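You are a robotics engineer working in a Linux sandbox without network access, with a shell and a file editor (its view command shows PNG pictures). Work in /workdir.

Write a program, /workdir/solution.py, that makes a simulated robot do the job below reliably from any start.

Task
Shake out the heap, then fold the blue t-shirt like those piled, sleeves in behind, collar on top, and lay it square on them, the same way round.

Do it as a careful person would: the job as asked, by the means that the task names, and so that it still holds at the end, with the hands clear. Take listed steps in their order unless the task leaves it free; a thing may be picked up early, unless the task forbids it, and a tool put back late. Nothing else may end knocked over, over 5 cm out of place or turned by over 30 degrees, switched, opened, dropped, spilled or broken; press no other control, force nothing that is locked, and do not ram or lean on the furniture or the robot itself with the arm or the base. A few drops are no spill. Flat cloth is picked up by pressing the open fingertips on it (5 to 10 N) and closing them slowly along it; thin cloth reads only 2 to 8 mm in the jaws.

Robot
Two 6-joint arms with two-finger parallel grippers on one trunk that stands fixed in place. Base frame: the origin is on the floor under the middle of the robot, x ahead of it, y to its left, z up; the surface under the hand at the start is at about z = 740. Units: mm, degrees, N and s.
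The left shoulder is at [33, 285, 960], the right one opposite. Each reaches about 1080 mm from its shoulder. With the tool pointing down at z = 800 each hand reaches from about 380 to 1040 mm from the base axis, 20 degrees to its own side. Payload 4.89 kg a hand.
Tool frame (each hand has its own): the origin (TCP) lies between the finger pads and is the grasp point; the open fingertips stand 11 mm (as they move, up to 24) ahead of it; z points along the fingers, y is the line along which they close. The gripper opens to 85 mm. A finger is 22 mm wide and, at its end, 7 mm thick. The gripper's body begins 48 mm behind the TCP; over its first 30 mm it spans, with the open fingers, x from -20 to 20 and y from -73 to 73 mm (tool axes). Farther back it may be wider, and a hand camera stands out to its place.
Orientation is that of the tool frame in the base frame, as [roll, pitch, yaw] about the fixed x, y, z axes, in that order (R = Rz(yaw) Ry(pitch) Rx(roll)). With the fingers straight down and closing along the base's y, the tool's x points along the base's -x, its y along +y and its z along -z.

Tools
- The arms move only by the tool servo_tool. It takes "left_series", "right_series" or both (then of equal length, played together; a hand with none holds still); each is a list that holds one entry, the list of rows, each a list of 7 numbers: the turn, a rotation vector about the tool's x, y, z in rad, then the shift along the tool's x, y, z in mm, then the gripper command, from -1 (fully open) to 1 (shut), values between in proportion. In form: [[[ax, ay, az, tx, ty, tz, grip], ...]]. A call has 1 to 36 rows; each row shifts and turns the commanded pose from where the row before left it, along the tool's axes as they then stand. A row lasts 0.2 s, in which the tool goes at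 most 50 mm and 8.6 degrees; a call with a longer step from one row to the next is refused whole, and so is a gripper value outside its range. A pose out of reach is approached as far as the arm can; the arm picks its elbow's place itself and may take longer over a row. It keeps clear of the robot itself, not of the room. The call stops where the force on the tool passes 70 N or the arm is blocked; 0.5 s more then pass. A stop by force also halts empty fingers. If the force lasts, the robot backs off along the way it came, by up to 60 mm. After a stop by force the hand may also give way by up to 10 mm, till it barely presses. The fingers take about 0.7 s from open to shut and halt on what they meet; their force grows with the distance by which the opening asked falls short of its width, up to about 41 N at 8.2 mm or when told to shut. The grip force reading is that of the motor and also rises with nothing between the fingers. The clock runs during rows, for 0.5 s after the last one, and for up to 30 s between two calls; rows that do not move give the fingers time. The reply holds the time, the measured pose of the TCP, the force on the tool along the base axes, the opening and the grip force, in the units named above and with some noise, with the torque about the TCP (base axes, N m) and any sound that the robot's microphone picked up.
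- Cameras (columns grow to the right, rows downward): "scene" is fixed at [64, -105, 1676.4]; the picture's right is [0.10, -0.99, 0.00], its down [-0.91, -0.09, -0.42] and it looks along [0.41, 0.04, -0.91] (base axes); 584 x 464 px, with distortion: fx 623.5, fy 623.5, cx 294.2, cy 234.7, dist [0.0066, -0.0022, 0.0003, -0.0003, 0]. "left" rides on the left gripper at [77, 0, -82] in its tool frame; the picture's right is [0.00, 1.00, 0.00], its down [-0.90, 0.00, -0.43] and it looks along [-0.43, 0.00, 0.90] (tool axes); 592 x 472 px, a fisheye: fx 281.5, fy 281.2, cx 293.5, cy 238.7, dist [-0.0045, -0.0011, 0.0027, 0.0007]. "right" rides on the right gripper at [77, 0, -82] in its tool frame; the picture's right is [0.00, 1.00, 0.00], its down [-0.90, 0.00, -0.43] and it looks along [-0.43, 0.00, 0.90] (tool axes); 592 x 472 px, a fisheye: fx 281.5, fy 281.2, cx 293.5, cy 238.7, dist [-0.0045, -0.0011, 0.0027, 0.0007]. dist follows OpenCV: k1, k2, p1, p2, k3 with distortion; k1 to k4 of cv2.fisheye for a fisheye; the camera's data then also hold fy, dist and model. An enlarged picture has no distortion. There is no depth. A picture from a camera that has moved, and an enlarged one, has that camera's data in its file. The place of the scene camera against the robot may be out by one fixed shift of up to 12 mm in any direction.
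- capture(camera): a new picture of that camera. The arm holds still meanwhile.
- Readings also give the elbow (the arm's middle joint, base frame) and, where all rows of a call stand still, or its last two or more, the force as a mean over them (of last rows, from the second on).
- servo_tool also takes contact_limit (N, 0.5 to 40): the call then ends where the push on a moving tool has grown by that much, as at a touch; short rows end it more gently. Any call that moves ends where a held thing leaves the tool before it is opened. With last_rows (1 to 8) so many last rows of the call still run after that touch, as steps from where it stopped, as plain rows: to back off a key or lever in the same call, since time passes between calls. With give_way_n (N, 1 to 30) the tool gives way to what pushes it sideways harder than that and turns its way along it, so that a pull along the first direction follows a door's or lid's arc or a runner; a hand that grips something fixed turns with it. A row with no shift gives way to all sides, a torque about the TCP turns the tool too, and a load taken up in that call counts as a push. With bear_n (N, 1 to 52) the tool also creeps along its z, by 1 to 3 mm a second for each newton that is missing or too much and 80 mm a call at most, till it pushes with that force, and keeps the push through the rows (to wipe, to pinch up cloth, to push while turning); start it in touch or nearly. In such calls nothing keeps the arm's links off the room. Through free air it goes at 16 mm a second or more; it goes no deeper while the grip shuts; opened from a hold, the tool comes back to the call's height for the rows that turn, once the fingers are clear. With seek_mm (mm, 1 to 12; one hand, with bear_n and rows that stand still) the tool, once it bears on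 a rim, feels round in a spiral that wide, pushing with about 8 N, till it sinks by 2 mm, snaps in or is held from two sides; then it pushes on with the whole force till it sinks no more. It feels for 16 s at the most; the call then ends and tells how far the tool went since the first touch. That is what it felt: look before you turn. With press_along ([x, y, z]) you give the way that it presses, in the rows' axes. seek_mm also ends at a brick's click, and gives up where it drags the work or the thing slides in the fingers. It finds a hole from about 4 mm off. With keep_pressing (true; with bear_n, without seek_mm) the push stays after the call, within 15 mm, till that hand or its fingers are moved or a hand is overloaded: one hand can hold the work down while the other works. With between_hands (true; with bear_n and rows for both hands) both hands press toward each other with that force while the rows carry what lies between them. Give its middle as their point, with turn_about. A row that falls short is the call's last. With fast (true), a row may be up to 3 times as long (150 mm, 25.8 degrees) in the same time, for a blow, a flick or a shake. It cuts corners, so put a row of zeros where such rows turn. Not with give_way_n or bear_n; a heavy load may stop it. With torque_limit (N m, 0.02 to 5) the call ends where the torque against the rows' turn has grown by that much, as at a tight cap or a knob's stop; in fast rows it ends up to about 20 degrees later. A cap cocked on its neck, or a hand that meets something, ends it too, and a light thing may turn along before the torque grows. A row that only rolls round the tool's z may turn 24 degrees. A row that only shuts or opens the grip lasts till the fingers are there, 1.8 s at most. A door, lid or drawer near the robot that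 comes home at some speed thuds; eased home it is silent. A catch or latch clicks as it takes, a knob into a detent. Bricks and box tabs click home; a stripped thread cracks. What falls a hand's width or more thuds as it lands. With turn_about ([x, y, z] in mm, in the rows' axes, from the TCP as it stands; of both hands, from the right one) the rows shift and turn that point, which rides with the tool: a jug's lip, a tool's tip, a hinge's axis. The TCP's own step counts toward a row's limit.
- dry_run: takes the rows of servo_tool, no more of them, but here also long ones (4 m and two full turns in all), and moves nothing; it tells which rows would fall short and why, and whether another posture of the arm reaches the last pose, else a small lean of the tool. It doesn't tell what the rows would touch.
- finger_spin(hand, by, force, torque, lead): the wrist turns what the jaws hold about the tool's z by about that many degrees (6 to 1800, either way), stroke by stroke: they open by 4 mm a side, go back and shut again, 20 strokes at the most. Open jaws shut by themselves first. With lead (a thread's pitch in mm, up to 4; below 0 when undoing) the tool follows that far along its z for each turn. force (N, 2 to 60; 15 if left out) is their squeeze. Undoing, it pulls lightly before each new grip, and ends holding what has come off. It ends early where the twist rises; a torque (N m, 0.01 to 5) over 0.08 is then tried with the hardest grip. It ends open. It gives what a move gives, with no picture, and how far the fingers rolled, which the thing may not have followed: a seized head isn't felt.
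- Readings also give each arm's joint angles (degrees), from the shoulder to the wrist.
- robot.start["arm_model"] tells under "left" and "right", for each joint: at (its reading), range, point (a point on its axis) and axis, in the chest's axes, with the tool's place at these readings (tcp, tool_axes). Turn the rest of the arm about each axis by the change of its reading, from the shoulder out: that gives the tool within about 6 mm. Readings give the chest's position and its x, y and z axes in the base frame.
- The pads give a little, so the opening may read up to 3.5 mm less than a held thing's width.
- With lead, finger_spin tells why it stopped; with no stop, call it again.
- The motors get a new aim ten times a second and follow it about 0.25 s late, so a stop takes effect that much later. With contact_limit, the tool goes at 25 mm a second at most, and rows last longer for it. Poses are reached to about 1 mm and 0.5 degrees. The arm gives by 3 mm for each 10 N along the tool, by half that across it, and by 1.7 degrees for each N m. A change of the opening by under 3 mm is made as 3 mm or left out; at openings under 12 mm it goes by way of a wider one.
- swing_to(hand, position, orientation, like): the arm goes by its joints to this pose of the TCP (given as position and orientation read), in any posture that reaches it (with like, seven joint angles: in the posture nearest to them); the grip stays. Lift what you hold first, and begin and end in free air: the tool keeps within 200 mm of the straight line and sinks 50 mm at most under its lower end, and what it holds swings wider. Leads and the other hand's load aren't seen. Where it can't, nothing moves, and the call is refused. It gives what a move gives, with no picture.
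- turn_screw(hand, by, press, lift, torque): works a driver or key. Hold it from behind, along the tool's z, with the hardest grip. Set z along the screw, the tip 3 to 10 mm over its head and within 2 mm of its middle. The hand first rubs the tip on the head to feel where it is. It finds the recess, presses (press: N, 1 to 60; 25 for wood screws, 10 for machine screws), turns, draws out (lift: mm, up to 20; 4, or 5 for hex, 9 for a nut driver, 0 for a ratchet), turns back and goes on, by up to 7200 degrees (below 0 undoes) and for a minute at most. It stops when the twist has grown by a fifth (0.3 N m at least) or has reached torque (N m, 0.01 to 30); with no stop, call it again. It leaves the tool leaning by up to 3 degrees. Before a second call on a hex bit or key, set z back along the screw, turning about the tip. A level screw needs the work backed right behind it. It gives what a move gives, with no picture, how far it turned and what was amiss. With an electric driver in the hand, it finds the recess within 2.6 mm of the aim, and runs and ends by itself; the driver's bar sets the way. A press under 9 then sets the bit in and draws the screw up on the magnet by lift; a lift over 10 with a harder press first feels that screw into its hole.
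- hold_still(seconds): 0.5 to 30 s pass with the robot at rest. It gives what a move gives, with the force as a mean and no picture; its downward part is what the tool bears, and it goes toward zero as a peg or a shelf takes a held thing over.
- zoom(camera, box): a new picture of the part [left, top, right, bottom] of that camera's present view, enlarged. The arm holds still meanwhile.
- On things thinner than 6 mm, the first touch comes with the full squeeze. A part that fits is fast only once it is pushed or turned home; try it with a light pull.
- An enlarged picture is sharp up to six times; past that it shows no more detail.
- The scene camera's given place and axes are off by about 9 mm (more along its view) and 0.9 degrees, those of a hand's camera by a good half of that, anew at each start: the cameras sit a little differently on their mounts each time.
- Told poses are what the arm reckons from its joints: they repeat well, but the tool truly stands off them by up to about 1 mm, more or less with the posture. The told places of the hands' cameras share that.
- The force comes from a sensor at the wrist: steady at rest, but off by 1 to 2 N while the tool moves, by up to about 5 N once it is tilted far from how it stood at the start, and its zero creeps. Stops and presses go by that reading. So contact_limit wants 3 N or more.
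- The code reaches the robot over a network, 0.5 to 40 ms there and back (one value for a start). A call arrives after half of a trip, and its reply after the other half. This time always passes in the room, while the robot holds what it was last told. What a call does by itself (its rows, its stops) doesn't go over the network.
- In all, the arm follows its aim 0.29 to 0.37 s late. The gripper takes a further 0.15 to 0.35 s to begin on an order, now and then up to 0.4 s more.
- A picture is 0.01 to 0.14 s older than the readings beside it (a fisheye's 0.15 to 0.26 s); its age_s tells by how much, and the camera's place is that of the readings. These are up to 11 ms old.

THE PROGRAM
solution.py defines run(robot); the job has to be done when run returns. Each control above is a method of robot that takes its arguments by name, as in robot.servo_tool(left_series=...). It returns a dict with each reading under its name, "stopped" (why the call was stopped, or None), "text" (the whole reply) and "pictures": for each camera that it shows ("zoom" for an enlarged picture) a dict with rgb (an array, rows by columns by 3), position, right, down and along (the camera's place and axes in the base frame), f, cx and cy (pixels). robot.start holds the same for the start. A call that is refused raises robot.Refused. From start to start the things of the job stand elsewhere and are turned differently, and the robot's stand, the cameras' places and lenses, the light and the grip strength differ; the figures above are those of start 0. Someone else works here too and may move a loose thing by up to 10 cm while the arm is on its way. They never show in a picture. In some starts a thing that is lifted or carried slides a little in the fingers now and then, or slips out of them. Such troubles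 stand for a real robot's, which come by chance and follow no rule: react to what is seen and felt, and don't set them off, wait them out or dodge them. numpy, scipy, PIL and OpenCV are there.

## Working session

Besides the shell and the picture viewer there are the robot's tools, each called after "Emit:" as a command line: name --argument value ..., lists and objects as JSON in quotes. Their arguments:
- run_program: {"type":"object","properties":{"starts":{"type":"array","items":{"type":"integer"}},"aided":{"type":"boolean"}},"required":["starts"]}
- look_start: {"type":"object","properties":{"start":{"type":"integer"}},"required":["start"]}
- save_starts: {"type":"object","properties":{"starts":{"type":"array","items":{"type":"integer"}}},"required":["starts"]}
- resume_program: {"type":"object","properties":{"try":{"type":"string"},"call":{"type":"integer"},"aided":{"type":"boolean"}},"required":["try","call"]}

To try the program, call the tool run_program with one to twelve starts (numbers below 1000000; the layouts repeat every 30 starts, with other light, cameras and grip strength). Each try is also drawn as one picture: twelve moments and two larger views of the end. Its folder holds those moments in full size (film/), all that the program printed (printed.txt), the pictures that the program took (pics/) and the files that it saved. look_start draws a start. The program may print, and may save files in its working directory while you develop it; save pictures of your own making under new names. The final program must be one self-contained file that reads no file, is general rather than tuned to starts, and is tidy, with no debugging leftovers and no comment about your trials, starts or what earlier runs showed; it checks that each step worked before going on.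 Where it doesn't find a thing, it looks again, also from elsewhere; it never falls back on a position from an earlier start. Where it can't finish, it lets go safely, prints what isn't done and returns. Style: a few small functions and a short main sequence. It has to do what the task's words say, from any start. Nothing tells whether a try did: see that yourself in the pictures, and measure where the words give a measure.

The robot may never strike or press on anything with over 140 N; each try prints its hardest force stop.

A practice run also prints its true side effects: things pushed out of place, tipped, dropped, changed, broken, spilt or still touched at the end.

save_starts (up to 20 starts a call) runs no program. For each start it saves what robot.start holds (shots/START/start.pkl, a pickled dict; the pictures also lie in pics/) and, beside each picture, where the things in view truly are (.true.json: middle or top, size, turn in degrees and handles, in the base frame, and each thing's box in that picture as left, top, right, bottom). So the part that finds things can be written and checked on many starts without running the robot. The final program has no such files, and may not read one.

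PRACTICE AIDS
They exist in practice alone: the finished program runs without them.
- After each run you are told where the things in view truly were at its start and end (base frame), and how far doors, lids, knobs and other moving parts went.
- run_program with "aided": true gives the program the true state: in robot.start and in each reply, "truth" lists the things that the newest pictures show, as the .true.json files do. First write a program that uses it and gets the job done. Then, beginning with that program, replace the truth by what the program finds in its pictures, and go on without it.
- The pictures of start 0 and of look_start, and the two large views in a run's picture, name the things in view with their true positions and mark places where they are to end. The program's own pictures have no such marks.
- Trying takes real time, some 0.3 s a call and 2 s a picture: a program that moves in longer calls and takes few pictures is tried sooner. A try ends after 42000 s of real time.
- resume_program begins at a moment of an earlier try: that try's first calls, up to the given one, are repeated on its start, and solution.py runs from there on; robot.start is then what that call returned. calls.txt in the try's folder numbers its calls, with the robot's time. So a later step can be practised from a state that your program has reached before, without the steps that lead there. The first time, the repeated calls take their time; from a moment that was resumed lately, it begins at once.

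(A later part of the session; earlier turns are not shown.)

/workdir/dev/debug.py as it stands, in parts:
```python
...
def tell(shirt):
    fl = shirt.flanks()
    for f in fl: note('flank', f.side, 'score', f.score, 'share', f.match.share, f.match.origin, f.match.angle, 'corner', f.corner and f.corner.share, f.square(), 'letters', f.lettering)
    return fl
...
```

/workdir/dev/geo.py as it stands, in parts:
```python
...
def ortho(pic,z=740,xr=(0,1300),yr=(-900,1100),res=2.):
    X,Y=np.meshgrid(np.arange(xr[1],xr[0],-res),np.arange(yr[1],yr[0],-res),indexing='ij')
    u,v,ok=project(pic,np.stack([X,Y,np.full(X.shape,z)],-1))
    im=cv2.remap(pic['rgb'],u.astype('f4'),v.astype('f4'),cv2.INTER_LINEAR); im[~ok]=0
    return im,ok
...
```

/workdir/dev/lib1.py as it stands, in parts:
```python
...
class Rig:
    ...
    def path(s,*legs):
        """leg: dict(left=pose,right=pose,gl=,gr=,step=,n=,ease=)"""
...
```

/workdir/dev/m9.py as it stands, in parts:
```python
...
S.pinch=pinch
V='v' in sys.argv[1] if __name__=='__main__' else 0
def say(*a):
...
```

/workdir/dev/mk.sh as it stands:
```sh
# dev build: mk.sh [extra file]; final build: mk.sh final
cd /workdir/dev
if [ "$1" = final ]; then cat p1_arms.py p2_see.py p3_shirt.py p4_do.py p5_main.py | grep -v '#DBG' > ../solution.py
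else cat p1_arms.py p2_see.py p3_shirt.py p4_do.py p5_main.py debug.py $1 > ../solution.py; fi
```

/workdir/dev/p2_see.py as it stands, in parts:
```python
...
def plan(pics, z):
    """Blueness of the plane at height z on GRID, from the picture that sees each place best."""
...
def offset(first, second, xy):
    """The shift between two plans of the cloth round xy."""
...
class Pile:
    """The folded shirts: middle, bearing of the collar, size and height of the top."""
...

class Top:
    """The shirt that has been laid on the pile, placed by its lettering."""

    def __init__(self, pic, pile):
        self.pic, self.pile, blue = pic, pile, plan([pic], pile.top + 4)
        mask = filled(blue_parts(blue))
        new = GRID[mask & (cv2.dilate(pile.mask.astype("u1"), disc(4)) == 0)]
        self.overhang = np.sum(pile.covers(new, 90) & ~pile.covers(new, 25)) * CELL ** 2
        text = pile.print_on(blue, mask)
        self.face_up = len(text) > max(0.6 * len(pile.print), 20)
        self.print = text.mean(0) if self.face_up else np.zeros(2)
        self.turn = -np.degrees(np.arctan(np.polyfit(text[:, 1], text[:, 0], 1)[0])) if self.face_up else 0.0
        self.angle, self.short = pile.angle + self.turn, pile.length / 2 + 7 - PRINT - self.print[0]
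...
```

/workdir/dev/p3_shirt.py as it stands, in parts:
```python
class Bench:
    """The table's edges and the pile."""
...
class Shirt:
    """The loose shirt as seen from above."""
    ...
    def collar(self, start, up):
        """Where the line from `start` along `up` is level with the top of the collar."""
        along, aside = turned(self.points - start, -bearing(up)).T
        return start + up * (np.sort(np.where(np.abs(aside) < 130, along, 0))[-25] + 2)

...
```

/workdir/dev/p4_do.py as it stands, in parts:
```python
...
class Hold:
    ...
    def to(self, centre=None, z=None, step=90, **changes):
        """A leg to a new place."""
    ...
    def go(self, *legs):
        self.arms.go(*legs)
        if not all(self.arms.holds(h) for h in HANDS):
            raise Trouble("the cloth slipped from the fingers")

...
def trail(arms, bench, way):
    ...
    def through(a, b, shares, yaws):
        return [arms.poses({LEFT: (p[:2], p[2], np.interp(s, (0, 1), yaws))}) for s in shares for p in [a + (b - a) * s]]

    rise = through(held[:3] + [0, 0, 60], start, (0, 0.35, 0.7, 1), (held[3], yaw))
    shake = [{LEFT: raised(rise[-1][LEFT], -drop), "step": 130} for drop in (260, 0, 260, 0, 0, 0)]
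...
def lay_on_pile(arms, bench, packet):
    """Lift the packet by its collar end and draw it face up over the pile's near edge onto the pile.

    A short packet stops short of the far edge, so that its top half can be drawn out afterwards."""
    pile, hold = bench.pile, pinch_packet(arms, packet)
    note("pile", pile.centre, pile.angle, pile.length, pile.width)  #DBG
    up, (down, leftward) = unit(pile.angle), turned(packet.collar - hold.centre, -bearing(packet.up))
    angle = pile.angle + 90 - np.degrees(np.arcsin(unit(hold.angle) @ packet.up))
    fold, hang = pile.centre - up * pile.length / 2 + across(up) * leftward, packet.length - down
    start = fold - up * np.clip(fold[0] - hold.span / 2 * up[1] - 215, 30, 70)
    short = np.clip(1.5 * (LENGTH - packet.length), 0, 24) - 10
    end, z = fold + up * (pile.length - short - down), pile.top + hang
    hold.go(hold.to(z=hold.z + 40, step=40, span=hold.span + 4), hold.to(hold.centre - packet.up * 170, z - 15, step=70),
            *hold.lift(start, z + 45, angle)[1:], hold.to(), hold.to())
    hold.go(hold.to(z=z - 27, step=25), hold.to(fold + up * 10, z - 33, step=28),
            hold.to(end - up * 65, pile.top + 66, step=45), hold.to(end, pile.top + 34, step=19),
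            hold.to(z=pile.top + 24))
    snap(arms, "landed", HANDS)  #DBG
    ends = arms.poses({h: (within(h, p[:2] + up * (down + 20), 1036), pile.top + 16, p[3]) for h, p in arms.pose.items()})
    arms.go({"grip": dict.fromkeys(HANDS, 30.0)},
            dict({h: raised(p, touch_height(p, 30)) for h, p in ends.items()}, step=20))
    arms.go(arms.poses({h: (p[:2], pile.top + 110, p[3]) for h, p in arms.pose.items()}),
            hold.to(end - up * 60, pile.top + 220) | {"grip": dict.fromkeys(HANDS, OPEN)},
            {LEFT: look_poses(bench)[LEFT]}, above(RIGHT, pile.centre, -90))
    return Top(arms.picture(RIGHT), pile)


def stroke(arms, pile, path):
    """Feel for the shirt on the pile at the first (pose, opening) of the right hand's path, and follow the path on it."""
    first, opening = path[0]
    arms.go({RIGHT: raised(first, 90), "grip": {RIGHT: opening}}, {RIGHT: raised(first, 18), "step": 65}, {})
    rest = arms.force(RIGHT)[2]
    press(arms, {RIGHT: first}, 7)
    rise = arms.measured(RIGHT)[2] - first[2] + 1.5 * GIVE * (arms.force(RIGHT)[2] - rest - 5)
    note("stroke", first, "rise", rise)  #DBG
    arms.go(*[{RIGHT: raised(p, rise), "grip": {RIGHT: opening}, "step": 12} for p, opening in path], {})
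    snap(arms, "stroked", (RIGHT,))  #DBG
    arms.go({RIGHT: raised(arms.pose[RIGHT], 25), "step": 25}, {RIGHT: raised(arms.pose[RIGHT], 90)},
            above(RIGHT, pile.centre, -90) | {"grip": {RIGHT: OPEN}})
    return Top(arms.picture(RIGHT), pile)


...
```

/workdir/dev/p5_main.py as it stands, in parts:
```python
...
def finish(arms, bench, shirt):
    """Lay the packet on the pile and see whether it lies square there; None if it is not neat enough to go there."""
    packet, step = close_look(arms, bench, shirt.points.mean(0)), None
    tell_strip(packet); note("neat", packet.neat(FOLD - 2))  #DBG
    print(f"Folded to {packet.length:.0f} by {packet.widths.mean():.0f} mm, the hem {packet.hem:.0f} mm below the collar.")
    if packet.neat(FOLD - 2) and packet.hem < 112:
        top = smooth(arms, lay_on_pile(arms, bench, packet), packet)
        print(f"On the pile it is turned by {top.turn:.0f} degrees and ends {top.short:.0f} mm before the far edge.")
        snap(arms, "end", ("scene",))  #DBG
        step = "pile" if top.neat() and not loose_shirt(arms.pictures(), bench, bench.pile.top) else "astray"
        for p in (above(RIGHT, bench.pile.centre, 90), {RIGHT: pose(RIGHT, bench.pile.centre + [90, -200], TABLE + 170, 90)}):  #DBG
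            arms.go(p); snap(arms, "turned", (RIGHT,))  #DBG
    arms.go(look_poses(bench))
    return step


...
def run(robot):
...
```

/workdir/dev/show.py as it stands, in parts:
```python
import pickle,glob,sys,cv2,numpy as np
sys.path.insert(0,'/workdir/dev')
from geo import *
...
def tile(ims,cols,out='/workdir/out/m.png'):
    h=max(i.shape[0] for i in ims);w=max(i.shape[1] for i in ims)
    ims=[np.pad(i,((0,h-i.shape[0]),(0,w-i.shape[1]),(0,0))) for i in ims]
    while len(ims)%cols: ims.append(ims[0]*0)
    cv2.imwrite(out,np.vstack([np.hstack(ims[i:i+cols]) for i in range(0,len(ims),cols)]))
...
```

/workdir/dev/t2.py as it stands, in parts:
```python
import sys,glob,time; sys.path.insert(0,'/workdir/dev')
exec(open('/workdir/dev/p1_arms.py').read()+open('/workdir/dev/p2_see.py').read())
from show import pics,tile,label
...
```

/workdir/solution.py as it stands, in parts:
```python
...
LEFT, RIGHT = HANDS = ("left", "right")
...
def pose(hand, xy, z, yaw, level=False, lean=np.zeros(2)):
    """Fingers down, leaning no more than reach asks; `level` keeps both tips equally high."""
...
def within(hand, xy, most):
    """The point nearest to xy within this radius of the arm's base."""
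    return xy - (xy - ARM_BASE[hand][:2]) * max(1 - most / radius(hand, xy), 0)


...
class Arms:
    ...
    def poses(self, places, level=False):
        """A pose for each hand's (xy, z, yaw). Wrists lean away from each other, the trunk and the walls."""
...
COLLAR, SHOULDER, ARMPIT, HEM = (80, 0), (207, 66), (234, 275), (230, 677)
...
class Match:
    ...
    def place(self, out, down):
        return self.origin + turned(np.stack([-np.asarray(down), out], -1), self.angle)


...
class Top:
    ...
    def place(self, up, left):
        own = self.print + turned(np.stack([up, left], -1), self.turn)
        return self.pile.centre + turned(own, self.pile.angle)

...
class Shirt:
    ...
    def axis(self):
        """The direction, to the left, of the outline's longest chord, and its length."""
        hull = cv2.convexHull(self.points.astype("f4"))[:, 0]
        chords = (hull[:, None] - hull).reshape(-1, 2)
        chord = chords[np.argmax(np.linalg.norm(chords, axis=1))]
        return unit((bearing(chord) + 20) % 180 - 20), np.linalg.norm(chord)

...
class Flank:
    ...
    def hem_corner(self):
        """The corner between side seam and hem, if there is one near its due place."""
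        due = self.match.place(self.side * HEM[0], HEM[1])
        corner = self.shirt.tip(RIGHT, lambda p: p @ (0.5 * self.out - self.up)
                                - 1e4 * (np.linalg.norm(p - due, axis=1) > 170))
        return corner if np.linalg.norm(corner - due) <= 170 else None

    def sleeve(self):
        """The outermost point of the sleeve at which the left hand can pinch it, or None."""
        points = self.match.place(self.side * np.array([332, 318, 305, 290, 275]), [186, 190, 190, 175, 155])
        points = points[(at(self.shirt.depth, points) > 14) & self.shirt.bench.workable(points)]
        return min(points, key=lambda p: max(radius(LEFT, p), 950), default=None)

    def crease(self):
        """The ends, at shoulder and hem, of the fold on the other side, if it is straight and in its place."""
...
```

```bash
cd /workdir; python - <<'E'
def sub(p,*pairs):
    s=open(p).read()
    for a,b in pairs:
        assert s.count(a)==1,(p,a,s.count(a)); s=s.replace(a,b)
    open(p,'w').write(s)
sub('dev/p4_do.py',
('''        return [arms.poses({LEFT: (p[:2], p[2], np.interp(s, (0, 1), yaws))}) for s in shares for p in [a + (b - a) * s]]
''','''        return [arms.poses({LEFT: (p[:2], p[2], np.interp(s, (0, 1), yaws))})
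                for s in shares for p in [a + (b - a) * s]]
'''),
('''    hold.go(hold.to(z=hold.z + 40, step=40, span=hold.span + 4), hold.to(hold.centre - packet.up * 170, z - 15, step=70),
''','''    hold.go(hold.to(z=hold.z + 40, step=40, span=hold.span + 4),
            hold.to(hold.centre - packet.up * 170, z - 15, step=70),
'''),
('''    ends = arms.poses({h: (within(h, p[:2] + up * (down + 20), 1036), pile.top + 16, p[3]) for h, p in arms.pose.items()})
''','''    ends = arms.poses({h: (within(h, p[:2] + up * (down + 20), 1036), pile.top + 16, p[3])
                       for h, p in arms.pose.items()})
'''),
('''"""Feel for the shirt on the pile at the first (pose, opening) of the right hand's path, and follow the path on it."""''',
 '''"""Feel for the shirt on the pile at the first (pose, opening) of the right hand's path, and follow the path."""'''))
sub('dev/p5_main.py',('''{packet.widths.mean():.0f} mm, the hem {packet.hem:.0f} mm below the collar.")''','''{packet.widths.mean():.0f} mm, hem {packet.hem:.0f} mm below the collar.")'''))
sub('dev/p2_see.py',('\n\n\n\nclass Top','\n\n\nclass Top'))
s=open('dev/p3_shirt.py').read().rstrip('\n')+'\n'; open('dev/p3_shirt.py','w').write(s)
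E
sh dev/mk.sh final; python dev/lint.py | grep -v 'unused local'; python -c "import solution"; sed -n '1,24p;668,684p' solution.py; md5sum solution.py; cp solution.py dev/sol_040.py
```

```text
unused attrs set()
triple blanks []
"""Shake out the t-shirt, fold it like those on the pile and lay it on them."""
import cv2
import numpy as np
from scipy.spatial import cKDTree
from scipy.spatial.transform import Rotation

TABLE = 740.0
LEFT, RIGHT = HANDS = ("left", "right")
SIDE = {LEFT: 1, RIGHT: -1}
ARM_BASE = {LEFT: np.array([60.0, 420.0, 960.0]), RIGHT: np.array([60.0, -420.0, 960.0])}
TIP = 24.0          # shut fingertips ahead of the TCP
WRIST = 266.0       # wrist behind the shut fingertips
OPEN = 85.0
CAMERA = 77.0       # camera beside the TCP
GIVE = 0.3          # mm that the arm yields to each newton
BITE = 50.0         # opening with which flat cloth is pinched
THIN = 0.4          # least opening that shows cloth between the fingers
TAUT = 1.5          # pull between the hands at which cloth is taut
DROP = 530.0        # height from which the shirt hangs clear of the table by one side
WIDTH, LENGTH = 276.0, 376.0    # the folded shirt
FOLD = 371.0        # from the collar down to the cross fold; the shirt is drawn out to its length on the pile
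ROLL = 6.0          # cloth taken up by the turn of a fold
VIEWS = 540, 680, 440   # x of the places from which the whole table is looked over
STEPS = 28          # steps after which the job is given up; it takes nine if all goes well
    return min(np.arange(75, 105, 0.25), key=area)


def robust_line(x, y):
    weights = np.ones(len(x))
    for _ in range(8):
        line = np.polyfit(x, y, 1, w=weights)
        weights = 1 / np.hypot(y - np.polyval(line, x), 3)
    return line


# ---------------------------------------------------------------- handling

def look_poses(bench):
    """Both cameras look down on the free part of the table, each from its own end."""
    middle = (max(bench.near, 330) + bench.far) / 2 - 40
    y = bench.pile.left + 170
94269240d5675fe8d0fdc3cea7963d6d  solution.py
```

Emit:
run_program --starts '[126,133,137,147,124,138]' --aided false

```text
start 126: the program ran to its end; ended at 211 s after 108 calls; force stops 0; side effects: none; picture: runs/040_start126/film.png
truly, at the start (base frame, mm): blue works t-shirt middle [679.0, 63.0, 786.0], its own corners (two of the hem, then the upper outer ends) [[779.0, 25.0, 742.0], [746.0, 42.0, 741.0], [774.0, 107.0, 770.0], [774.0, 93.0, 744.0]], the middle of its top edge [620.0, 82.0, 819.0], 13% lying open; folded blue t-shirt middle [713.0, -365.0, 777.0], turned -81.0 degrees; folded blue t-shirt middle [727.0, -349.0, 757.0], turned -83.0 degrees; shirt board middle [708.0, -362.0, 744.0], turned -82.0 degrees
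truly, at the end (base frame, mm): blue works t-shirt middle [691.0, -364.0, 799.0], its own corners (two of the hem, then the upper outer ends) [[829.0, -281.0, 797.0], [839.0, -372.0, 794.0], [700.0, -294.0, 803.0], [734.0, -431.0, 796.0]], the middle of its top edge [856.0, -335.0, 789.0], 27% lying open
Folded to 373 by 283 mm, hem 75 mm below the collar.
On the pile it is turned by 1 degrees and ends -1 mm before the far edge.
Steps: survey, heap, tip, ends, side, side, near side, far side, half, pile
The shirt lies folded on the pile.

start 133: the program ran to its end; ended at 491 s after 229 calls; force stops 0; side effects: none; picture: runs/040_start133/film.png
truly, at the start (base frame, mm): blue works t-shirt middle [545.0, 34.0, 786.0], its own corners (two of the hem, then the upper outer ends) [[629.0, -31.0, 742.0], [603.0, -6.0, 741.0], [649.0, 48.0, 770.0], [644.0, 35.0, 744.0]], the middle of its top edge [494.0, 70.0, 819.0], 13% lying open; folded blue t-shirt middle [631.0, -276.0, 777.0], turned -91.0 degrees; folded blue t-shirt middle [647.0, -274.0, 757.0], turned -94.0 degrees; shirt board middle [626.0, -272.0, 744.0], turned -93.0 degrees
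truly, at the end (base frame, mm): blue works t-shirt middle [607.0, -271.0, 799.0], its own corners (two of the hem, then the upper outer ends) [[743.0, -220.0, 795.0], [734.0, -322.0, 799.0], [662.0, -194.0, 803.0], [630.0, -323.0, 802.0]], the middle of its top edge [786.0, -282.0, 789.0], 27% lying open; folded blue t-shirt middle [631.0, -276.0, 777.0], turned -91.0 degrees
Folded to 372 by 288 mm, hem 81 mm below the collar.
On the pile it is turned by 7 degrees and ends -14 mm before the far edge.
Folded to 380 by 273 mm, hem 91 mm below the collar.
On the pile it is turned by -0 degrees and ends -9 mm before the far edge.
Steps: survey, heap, tip, ends, side, side, near side, far side, near side, side, near side, far side, half, astray, heap, tip, ends, side, side, near side, far side, half, pile
The shirt lies folded on the pile.

start 137: the program ran to its end; ended at 604 s after 301 calls; force stops 2, the hardest at 70 N; side effects: none; picture: runs/040_start137/film.png
truly, at the start (base frame, mm): blue works t-shirt middle [403.0, -110.0, 786.0], its own corners (two of the hem, then the upper outer ends) [[506.0, -140.0, 742.0], [472.0, -126.0, 741.0], [495.0, -59.0, 770.0], [496.0, -73.0, 744.0]], the middle of its top edge [343.0, -95.0, 819.0], 12% lying open; folded blue t-shirt middle [559.0, -408.0, 777.0], turned -88.0 degrees; folded blue t-shirt middle [575.0, -401.0, 757.0], turned -90.0 degrees; shirt board middle [554.0, -404.0, 744.0], turned -89.0 degrees
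truly, at the end (base frame, mm): blue works t-shirt middle [524.0, -405.0, 800.0], its own corners (two of the hem, then the upper outer ends) [[648.0, -348.0, 796.0], [635.0, -473.0, 800.0], [552.0, -344.0, 813.0], [559.0, -460.0, 807.0]], the middle of its top edge [714.0, -409.0, 789.0], 28% lying open
Looking again: stopped in row 8 (left hand): the force on the tool passed its limit at 70 N (the readings are from after the stop); the commanded pose is now the measured one
Looking again: stopped in row 7 (left hand): the force on the tool passed its limit at 70 N (the readings are from after the stop); the commanded pose is now the measured one
Folded to 366 by 279 mm, hem 72 mm below the collar.
On the pile it is turned by 0 degrees and ends 12 mm before the far edge.
Steps: survey, heap, tip, ends, ends, side, ends, side, ends, side, ends, side, ends, side, ends, side, trouble, heap, tip, ends, side, tip, ends, side, near side, far side, half, pile
The shirt lies folded on the pile.

start 147: the program ran to its end; ended at 210 s after 107 calls; force stops 0; side effects: none; picture: runs/040_start147/film.png
truly, at the start (base frame, mm): blue works t-shirt middle [441.0, -71.0, 786.0], its own corners (two of the hem, then the upper outer ends) [[547.0, -82.0, 742.0], [512.0, -74.0, 741.0], [522.0, -4.0, 770.0], [526.0, -18.0, 744.0]], the middle of its top edge [379.0, -67.0, 819.0], 12% lying open; folded blue t-shirt middle [540.0, -422.0, 777.0], turned -95.0 degrees; folded blue t-shirt middle [556.0, -425.0, 757.0], turned -98.0 degrees; shirt board middle [536.0, -418.0, 744.0], turned -97.0 degrees
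truly, at the end (base frame, mm): blue works t-shirt middle [510.0, -419.0, 799.0], its own corners (two of the hem, then the upper outer ends) [[641.0, -378.0, 796.0], [629.0, -469.0, 794.0], [539.0, -366.0, 802.0], [562.0, -465.0, 797.0]], the middle of its top edge [694.0, -447.0, 789.0], 29% lying open
Folded to 362 by 279 mm, hem 76 mm below the collar.
On the pile it is turned by 2 degrees and ends 8 mm before the far edge.
Steps: survey, heap, tip, ends, side, side, near side, far side, half, pile
The shirt lies folded on the pile.

start 124: the program ran to its end; ended at 252 s after 123 calls; force stops 0; side effects: none; picture: runs/040_start124/film.png
truly, at the start (base frame, mm): blue works t-shirt middle [722.0, 132.0, 786.0], its own corners (two of the hem, then the upper outer ends) [[810.0, 72.0, 742.0], [783.0, 95.0, 741.0], [825.0, 152.0, 770.0], [822.0, 139.0, 744.0]], the middle of its top edge [669.0, 165.0, 819.0], 12% lying open; folded blue t-shirt middle [753.0, -200.0, 777.0], turned -81.0 degrees; folded blue t-shirt middle [766.0, -184.0, 757.0], turned -83.0 degrees; shirt board middle [748.0, -197.0, 744.0], turned -82.0 degrees
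truly, at the end (base frame, mm): blue works t-shirt middle [727.0, -192.0, 798.0], its own corners (two of the hem, then the upper outer ends) [[870.0, -118.0, 798.0], [872.0, -232.0, 796.0], [759.0, -117.0, 802.0], [782.0, -256.0, 798.0]], the middle of its top edge [901.0, -155.0, 799.0], 28% lying open
Folded to 368 by 289 mm, hem 77 mm below the collar.
On the pile it is turned by -2 degrees and ends 3 mm before the far edge.
Steps: survey, heap, tip, ends, side, side, near side, far side, near side, far side, half, pile
The shirt lies folded on the pile.

start 138: the program ran to its end; ended at 585 s after 285 calls; force stops 1, the hardest at 70 N; side effects: none; picture: runs/040_start138/film.png
truly, at the start (base frame, mm): blue works t-shirt middle [462.0, -51.0, 786.0], its own corners (two of the hem, then the upper outer ends) [[564.0, -83.0, 742.0], [531.0, -68.0, 741.0], [555.0, -2.0, 770.0], [555.0, -16.0, 744.0]], the middle of its top edge [402.0, -35.0, 819.0], 13% lying open; folded blue t-shirt middle [521.0, -439.0, 777.0], turned -93.0 degrees; folded blue t-shirt middle [538.0, -440.0, 757.0], turned -95.0 degrees; shirt board middle [517.0, -435.0, 744.0], turned -94.0 degrees
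truly, at the end (base frame, mm): blue works t-shirt middle [501.0, 178.0, 746.0], its own corners (two of the hem, then the upper outer ends) [[354.0, -202.0, 742.0], [655.0, -145.0, 742.0], [735.0, 379.0, 744.0], [558.0, 285.0, 756.0]], the middle of its top edge [399.0, 487.0, 745.0], 76% lying open
Looking again: stopped in row 10 (left hand): the force on the tool passed its limit at 70 N (the readings are from after the stop); the commanded pose is now the measured one
Steps: survey, heap, tip, ends, side, side, near side, side, near side, side, near side, side, near side, side, ends, ends, tip, ends, side, side, side, side, side, side, tip, ends, side, side
Not done: the shirt is not folded and laid on the pile.
```

```bash
cd /workdir; ls runs/040_start138 runs/040_start138/pics | head -30; ls runs/040_start138/pics | wc -l; head -30 runs/040_start138/calls.txt | cut -c1-220; cat runs/040_start138/pics/$(ls runs/040_start138/pics | grep json | sed -n 8p)
```

```text
runs/040_start138:
calls.txt
film
film.png
pics
printed.txt
solution.py

runs/040_start138/pics:
000_left.json
000_left.png
000_right.json
000_right.png
000_scene.json
000_scene.png
002_left.json
002_left.png
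003_right.json
003_right.png
006_left.json
006_left.png
009_left.json
009_left.png
012_right.json
012_right.png
015_right.json
015_right.png
016_right.json
016_right.png
018_left.json
132
1 1.1 s servo_tool
2 1.1 s capture
3 1.1 s capture
4 3.2 s servo_tool
5 4.8 s servo_tool
6 4.8 s capture
7 7.5 s servo_tool
8 7.5 s capture
9 10.5 s servo_tool
10 12.1 s servo_tool
11 12.1 s capture
12 14.8 s servo_tool
13 14.8 s capture
14 15.1 s capture
15 17.4 s servo_tool
16 17.4 s capture
17 17.4 s capture
18 23.0 s servo_tool
19 28.2 s servo_tool
20 31.6 s servo_tool
21 35.5 s servo_tool
22 35.5 s capture
23 35.5 s capture
24 39.6 s servo_tool
25 40.8 s servo_tool
26 44.0 s servo_tool
27 49.6 s servo_tool
28 53.2 s servo_tool
29 57.8 s servo_tool
30 57.8 s capture
{"position": [513.2, -441.3, 1206.4], "right": [1.0, -0.0041, 0.0031], "down": [-0.0049, -0.9053, 0.4247], "along": [0.0011, -0.4247, -0.9054], "f": 281.5, "cx": 293.5, "cy": 238.7, "fy": 281.2, "dist": [-0.0045, -0.0011, 0.0027, 0.0007], "model": "fisheye", "age_s": 0.191}
```

```bash
cd /workdir; cat > dev/fr.py <<'E'
# looks of final-build tries:  fr.py res run[:from:to] ...
import sys,re,glob,json,os; sys.path[:0]=['/workdir','/workdir/dev']
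import numpy as np, cv2, solution as S
from show import tile,label
from geo import ortho
S.note=lambda *a:0
def pics(run):
    out=[]
    for f in sorted(glob.glob(f'/workdir/runs/{run}/pics/*.png'))[3:]:
        p={k:(np.array(v) if isinstance(v,list) else v) for k,v in json.load(open(f[:-3]+'json')).items()}
        p['rgb']=cv2.imread(f)[:,:,::-1].copy(); p['n']=int(f.split('/')[-1][:3]); p['cam']=f.split('_')[-1][:-4]; out.append(p)
    return out
_c={}
def load(run):
    """bench, mount-corrected pictures, looks [(left,right)], steps"""
    if run in _c: return _c[run]
    P=pics(run); b=S.Bench(P[:2]); heap=S.Shirt(P[:2],b,S.TABLE+55).points.mean(0); mount={}
    for h,(p,q),xy in(('left',P[2:4],heap),('right',P[4:6],b.pile.centre)):
        e=S.offset(S.plan([p],770.),S.plan([q],770.),xy)/2
        R=np.array([q['right'],q['down'],q['along']]); mount[h]=R@np.r_[e,0] if np.abs(e).max()<16 else np.zeros(3)
    for p in P[6:]: p['position']=p['position']+np.array([p['right'],p['down'],p['along']]).T@mount[p['cam']]
    b.pile=S.Pile(P[6],b.pile.centre)
    home=P[7]['position'],P[8]['position']
    looks=[(p,q) for p,q in zip(P[7:],P[8:]) if p['cam']=='left' and q['cam']=='right' and np.abs(p['position']-home[0]).max()<25 and np.abs(q['position']-home[1]).max()<25]
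    txt=open(f'/workdir/runs/{run}/printed.txt').read(); steps=re.search('Steps: (.*)',txt)[1].split(', ')
    _c[run]=b,P,looks,steps; return _c[run]
def top(ps,xr,yr,z,res):
    acc=0;W=0
    for d in ps:
        im,ok=ortho(d,z,xr,yr,res)
        X=xr[1]-np.arange(im.shape[0])*res; Y=yr[1]-np.arange(im.shape[1])*res; p=d['position']
        w=ok*(((X[:,None]-p[0])**2+(Y[None]-p[1])**2+(p[2]-z)**2)/500**2)**-12*np.where(im.max(2)<45,1e-6,1)+1e-30
        acc=acc+im[:,:,::-1]*w[...,None];W=W+w
    im=np.ascontiguousarray((acc/W[...,None]).astype('u1'))
    for x in range(-(-xr[0]//100)*100,xr[1],100):
        cv2.putText(im,str(x),(0,int((xr[1]-x)/res)),0,.35,(255,255,255),1)
        for y in range(-(-yr[0]//100)*100,yr[1],100):
            u,v=(yr[1]-y)/res,(xr[1]-x)/res; cv2.drawMarker(im,(int(u),int(v)),(255,255,255),0,5); cv2.putText(im,str(y),(int(u)-10,im.shape[0]-3),0,.35,(255,255,255),1)
    return im
def view(b,ps,res):
    xr,yr=(int(b.far)-700,int(b.far)+20),(int(b.left)-880,int(b.left)+20)
    return top(ps,xr,yr,745,res),lambda p:(int((yr[1]-p[1])/res),int((xr[1]-p[0])/res))
if __name__=='__main__':
    res=float(sys.argv[1]); ims=[]
    for arg in sys.argv[2:]:
        run,*r=arg.split(':'); b,P,looks,steps=load(run); print(run,len(looks),len(steps),b.near,b.far,b.left,b.pile.left)
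        for k,ps in list(enumerate(looks))[slice(*map(int,r)) if r else slice(1,None)]:
            im,_=view(b,ps,res); cv2.putText(im,f"{run[-3:]} {k} #{ps[0]['n']} {steps[k] if k<len(steps) else ''}",(45,20),0,0.55,(0,0,255),2); ims.append(im)
    tile(ims,int(1900/ims[0].shape[1]))
E
python dev/fr.py 2.4 040_start138:2:28
```

```text
040_start138 28 28 194.0 896.0 554.0 -289.27995753347784
```

View /workdir/out/m.png

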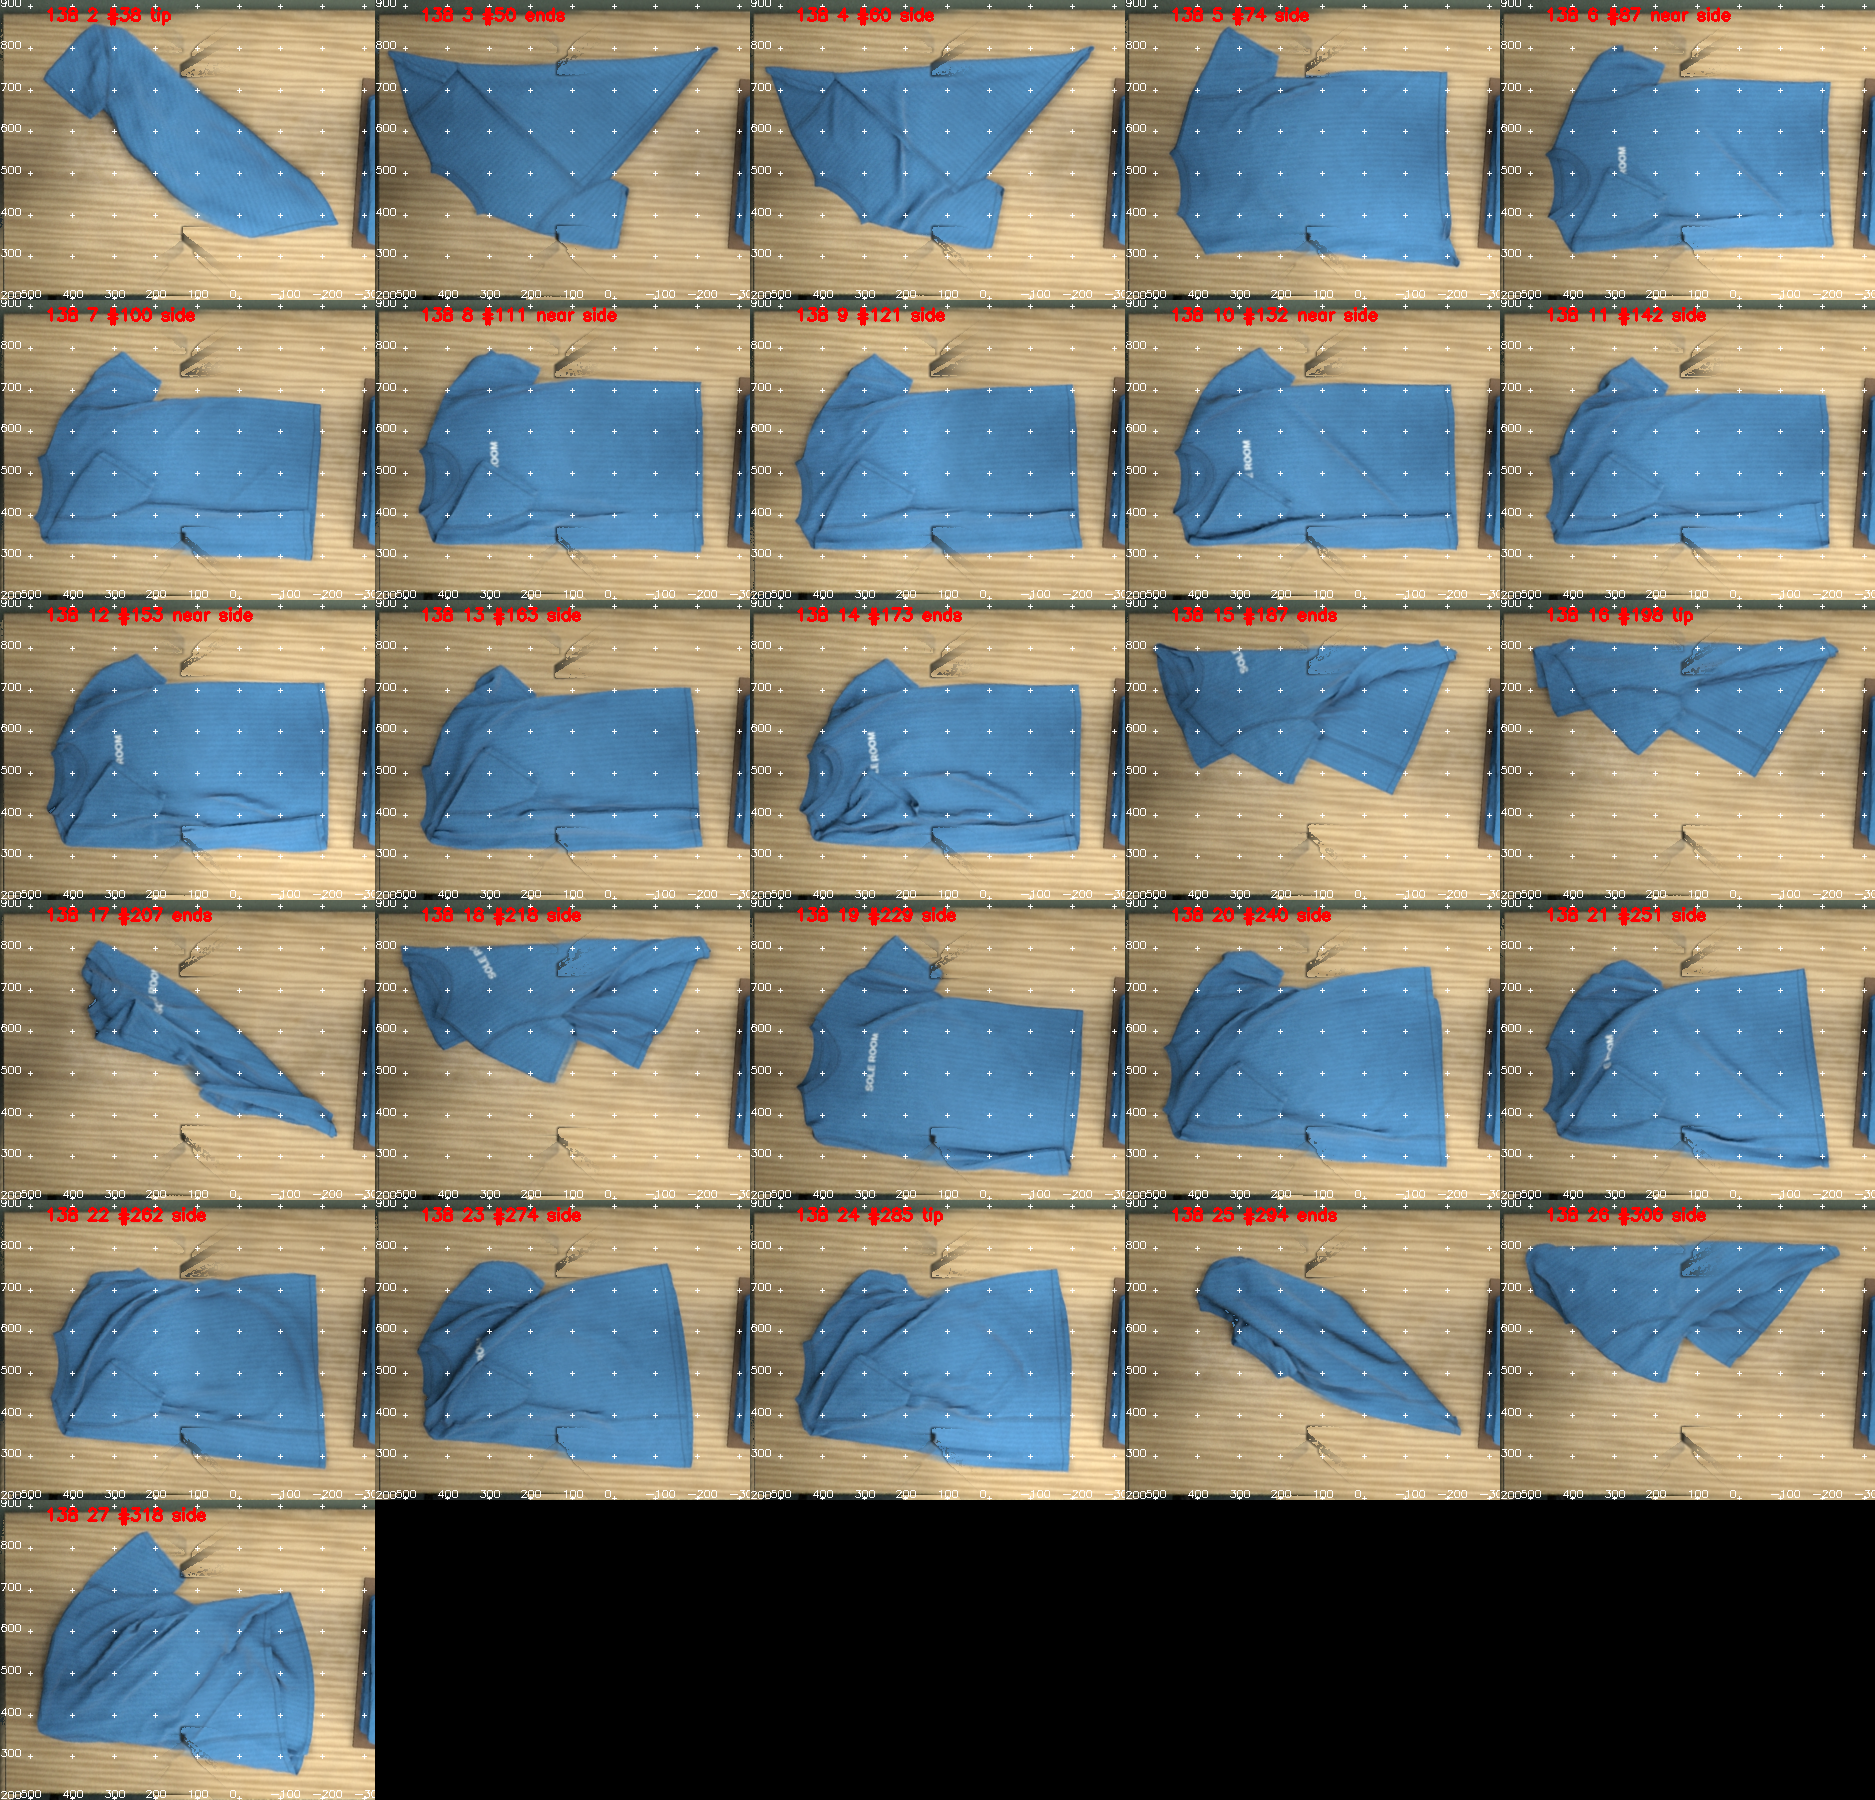

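```bash
cd /workdir; cat > dev/fd.py <<'E'
# decisions of the present code on looks of a final-build try: fd.py run from to
import sys,os; sys.path[:0]=['/workdir','/workdir/dev']; os.chdir('/tmp/w')
import solution as S, numpy as np, fr
np.set_printoptions(precision=0,suppress=True)
run=sys.argv[1]; b,P,looks,steps=fr.load(run)
S.note=lambda *a: a[0] in('crease','neat','strip','flank') and print('      ',*[round(float(x),2) if isinstance(x,(float,np.floating)) else x for x in a])
for k in range(*map(int,sys.argv[2:4])):
    sh=S.Shirt(looks[k],b); print(k,looks[k][0]['n'],'area',sh.area,'extent',round(sh.axis()[1]))
    for f in S.tell(sh)[:1]:
        if f.side==-1 and f.corner is not None:
            f.crease(); seam=f.corner.place(-S.HEM[0],S.HEM[1])-f.match.place(-S.ARMPIT[0],S.ARMPIT[1])
            print('       sleeve',f.sleeve(),'corner',f.hem_corner(),'seam',np.linalg.norm(seam).round(),(seam@f.out).round(),'cangle',round(f.corner.angle))
E
sh dev/mk.sh; python dev/fd.py 040_start138 5 15; python dev/fr.py 2.4 040_start137:2:27
```

```text
5 74 area 291444.0 extent 796
       flank -1 score 0.98 share 0.98 [468. 461.] 95.78 corner 1.0 True letters 0.0
       flank 1 score 0.7 share 0.84 [631. 450.] 76.93 corner 0.88 True letters 0.0
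       crease [150. 234.] 17.14
       sleeve [804. 304.] corner [ 730. -182.] seam 410.0 -26.0 cangle 89
6 87 area 272860.0 extent 748
       flank -1 score 0.9 share 1.0 [471. 461.] 92.94 corner 1.0 True letters 1208.0
       flank 1 score 0.57 share 0.72 [625. 447.] 79.06 corner 1.0 False letters 1208.0
       crease [159. 165.] 8.1
       sleeve [785. 287.] corner [ 706. -202.] seam 414.0 -21.0 cangle 89
7 100 area 251992.0 extent 740
       flank -1 score 0.85 share 0.88 [438. 486.] 91.56 corner 1.0 True letters 0.0
       flank 1 score 0.57 share 0.72 [609. 469.] 79.79 corner 1.0 True letters 0.0
       crease [102. 148.] 9.57
       sleeve [748. 304.] corner [ 652. -178.] seam 415.0 -21.0 cangle 87
8 111 area 271800.0 extent 746
       flank -1 score 0.82 share 0.93 [485. 472.] 90.83 corner 1.0 True letters 1144.0
       flank 1 score 0.61 share 0.77 [629. 454.] 78.59 corner 1.0 False letters 1144.0
       crease [151. 179.] 6.67
       sleeve [762. 321.] corner [ 706. -192.] seam 409.0 -6.0 cangle 91
9 121 area 261264.0 extent 739
       flank -1 score 0.85 share 0.84 [435. 462.] 94.85 corner 1.0 True letters 0.0
       flank 1 score 0.48 share 0.49 [721. 376.] 52.68 corner 0.12 False letters 0.0
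       crease [122. 170.] 7.4
       sleeve [755. 299.] corner [ 698. -186.] seam 410.0 -11.0 cangle 93
10 132 area 263652.0 extent 735
       flank -1 score 0.86 share 1.0 [481. 459.] 90.07 corner 1.0 True letters 1556.0
       flank 1 score 0.63 share 0.79 [627. 442.] 79.27 corner 1.0 False letters 1556.0
       crease [149. 167.] 6.6
       sleeve [756. 304.] corner [ 698. -192.] seam 396.0 -1.0 cangle 92
11 142 area 246840.0 extent 736
       flank -1 score 0.79 share 0.77 [438. 453.] 93.05 corner 1.0 True letters 0.0
       flank 1 score 0.44 share 0.35 [ 308. -175.] 241.32 corner 0.88 False letters 0.0
       crease [111. 145.] 8.02
       sleeve [737. 294.] corner [ 674. -192.] seam 401.0 -15.0 cangle 92
12 153 area 264208.0 extent 732
       flank -1 score 0.7 share 0.77 [463. 448.] 93.58 corner 1.0 True letters 1112.0
       flank 1 score 0.57 share 0.72 [505. 470.] 96.34 corner 1.0 True letters 1320.0
       crease [143. 178.] 5.76
       sleeve [747. 311.] corner [ 702. -190.] seam 396.0 -16.0 cangle 93
13 163 area 244216.0 extent 725
       flank -1 score 0.7 share 0.72 [410. 451.] 97.36 corner 1.0 True letters 0.0
       flank 1 score 0.55 share 0.7 [ 436. -220.] 266.79 corner 0.5 False letters 0.0
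       crease [ 99. 164.] 7.93
       sleeve None corner [ 692. -168.] seam 394.0 -17.0 cangle 95
14 173 area 256048.0 extent 734
       flank -1 score 0.65 share 0.7 [459. 431.] 93.25 corner 1.0 True letters 1280.0
       flank 1 score 0.44 share 0.35 [ 343. -180.] 242.69 corner 0.83 False letters 0.0
       crease [131. 182.] 15.5
       sleeve None corner [ 698. -200.] seam 386.0 -16.0 cangle 91
040_start137 28 28 198.0 904.0 518.0 -263.297863056713
```

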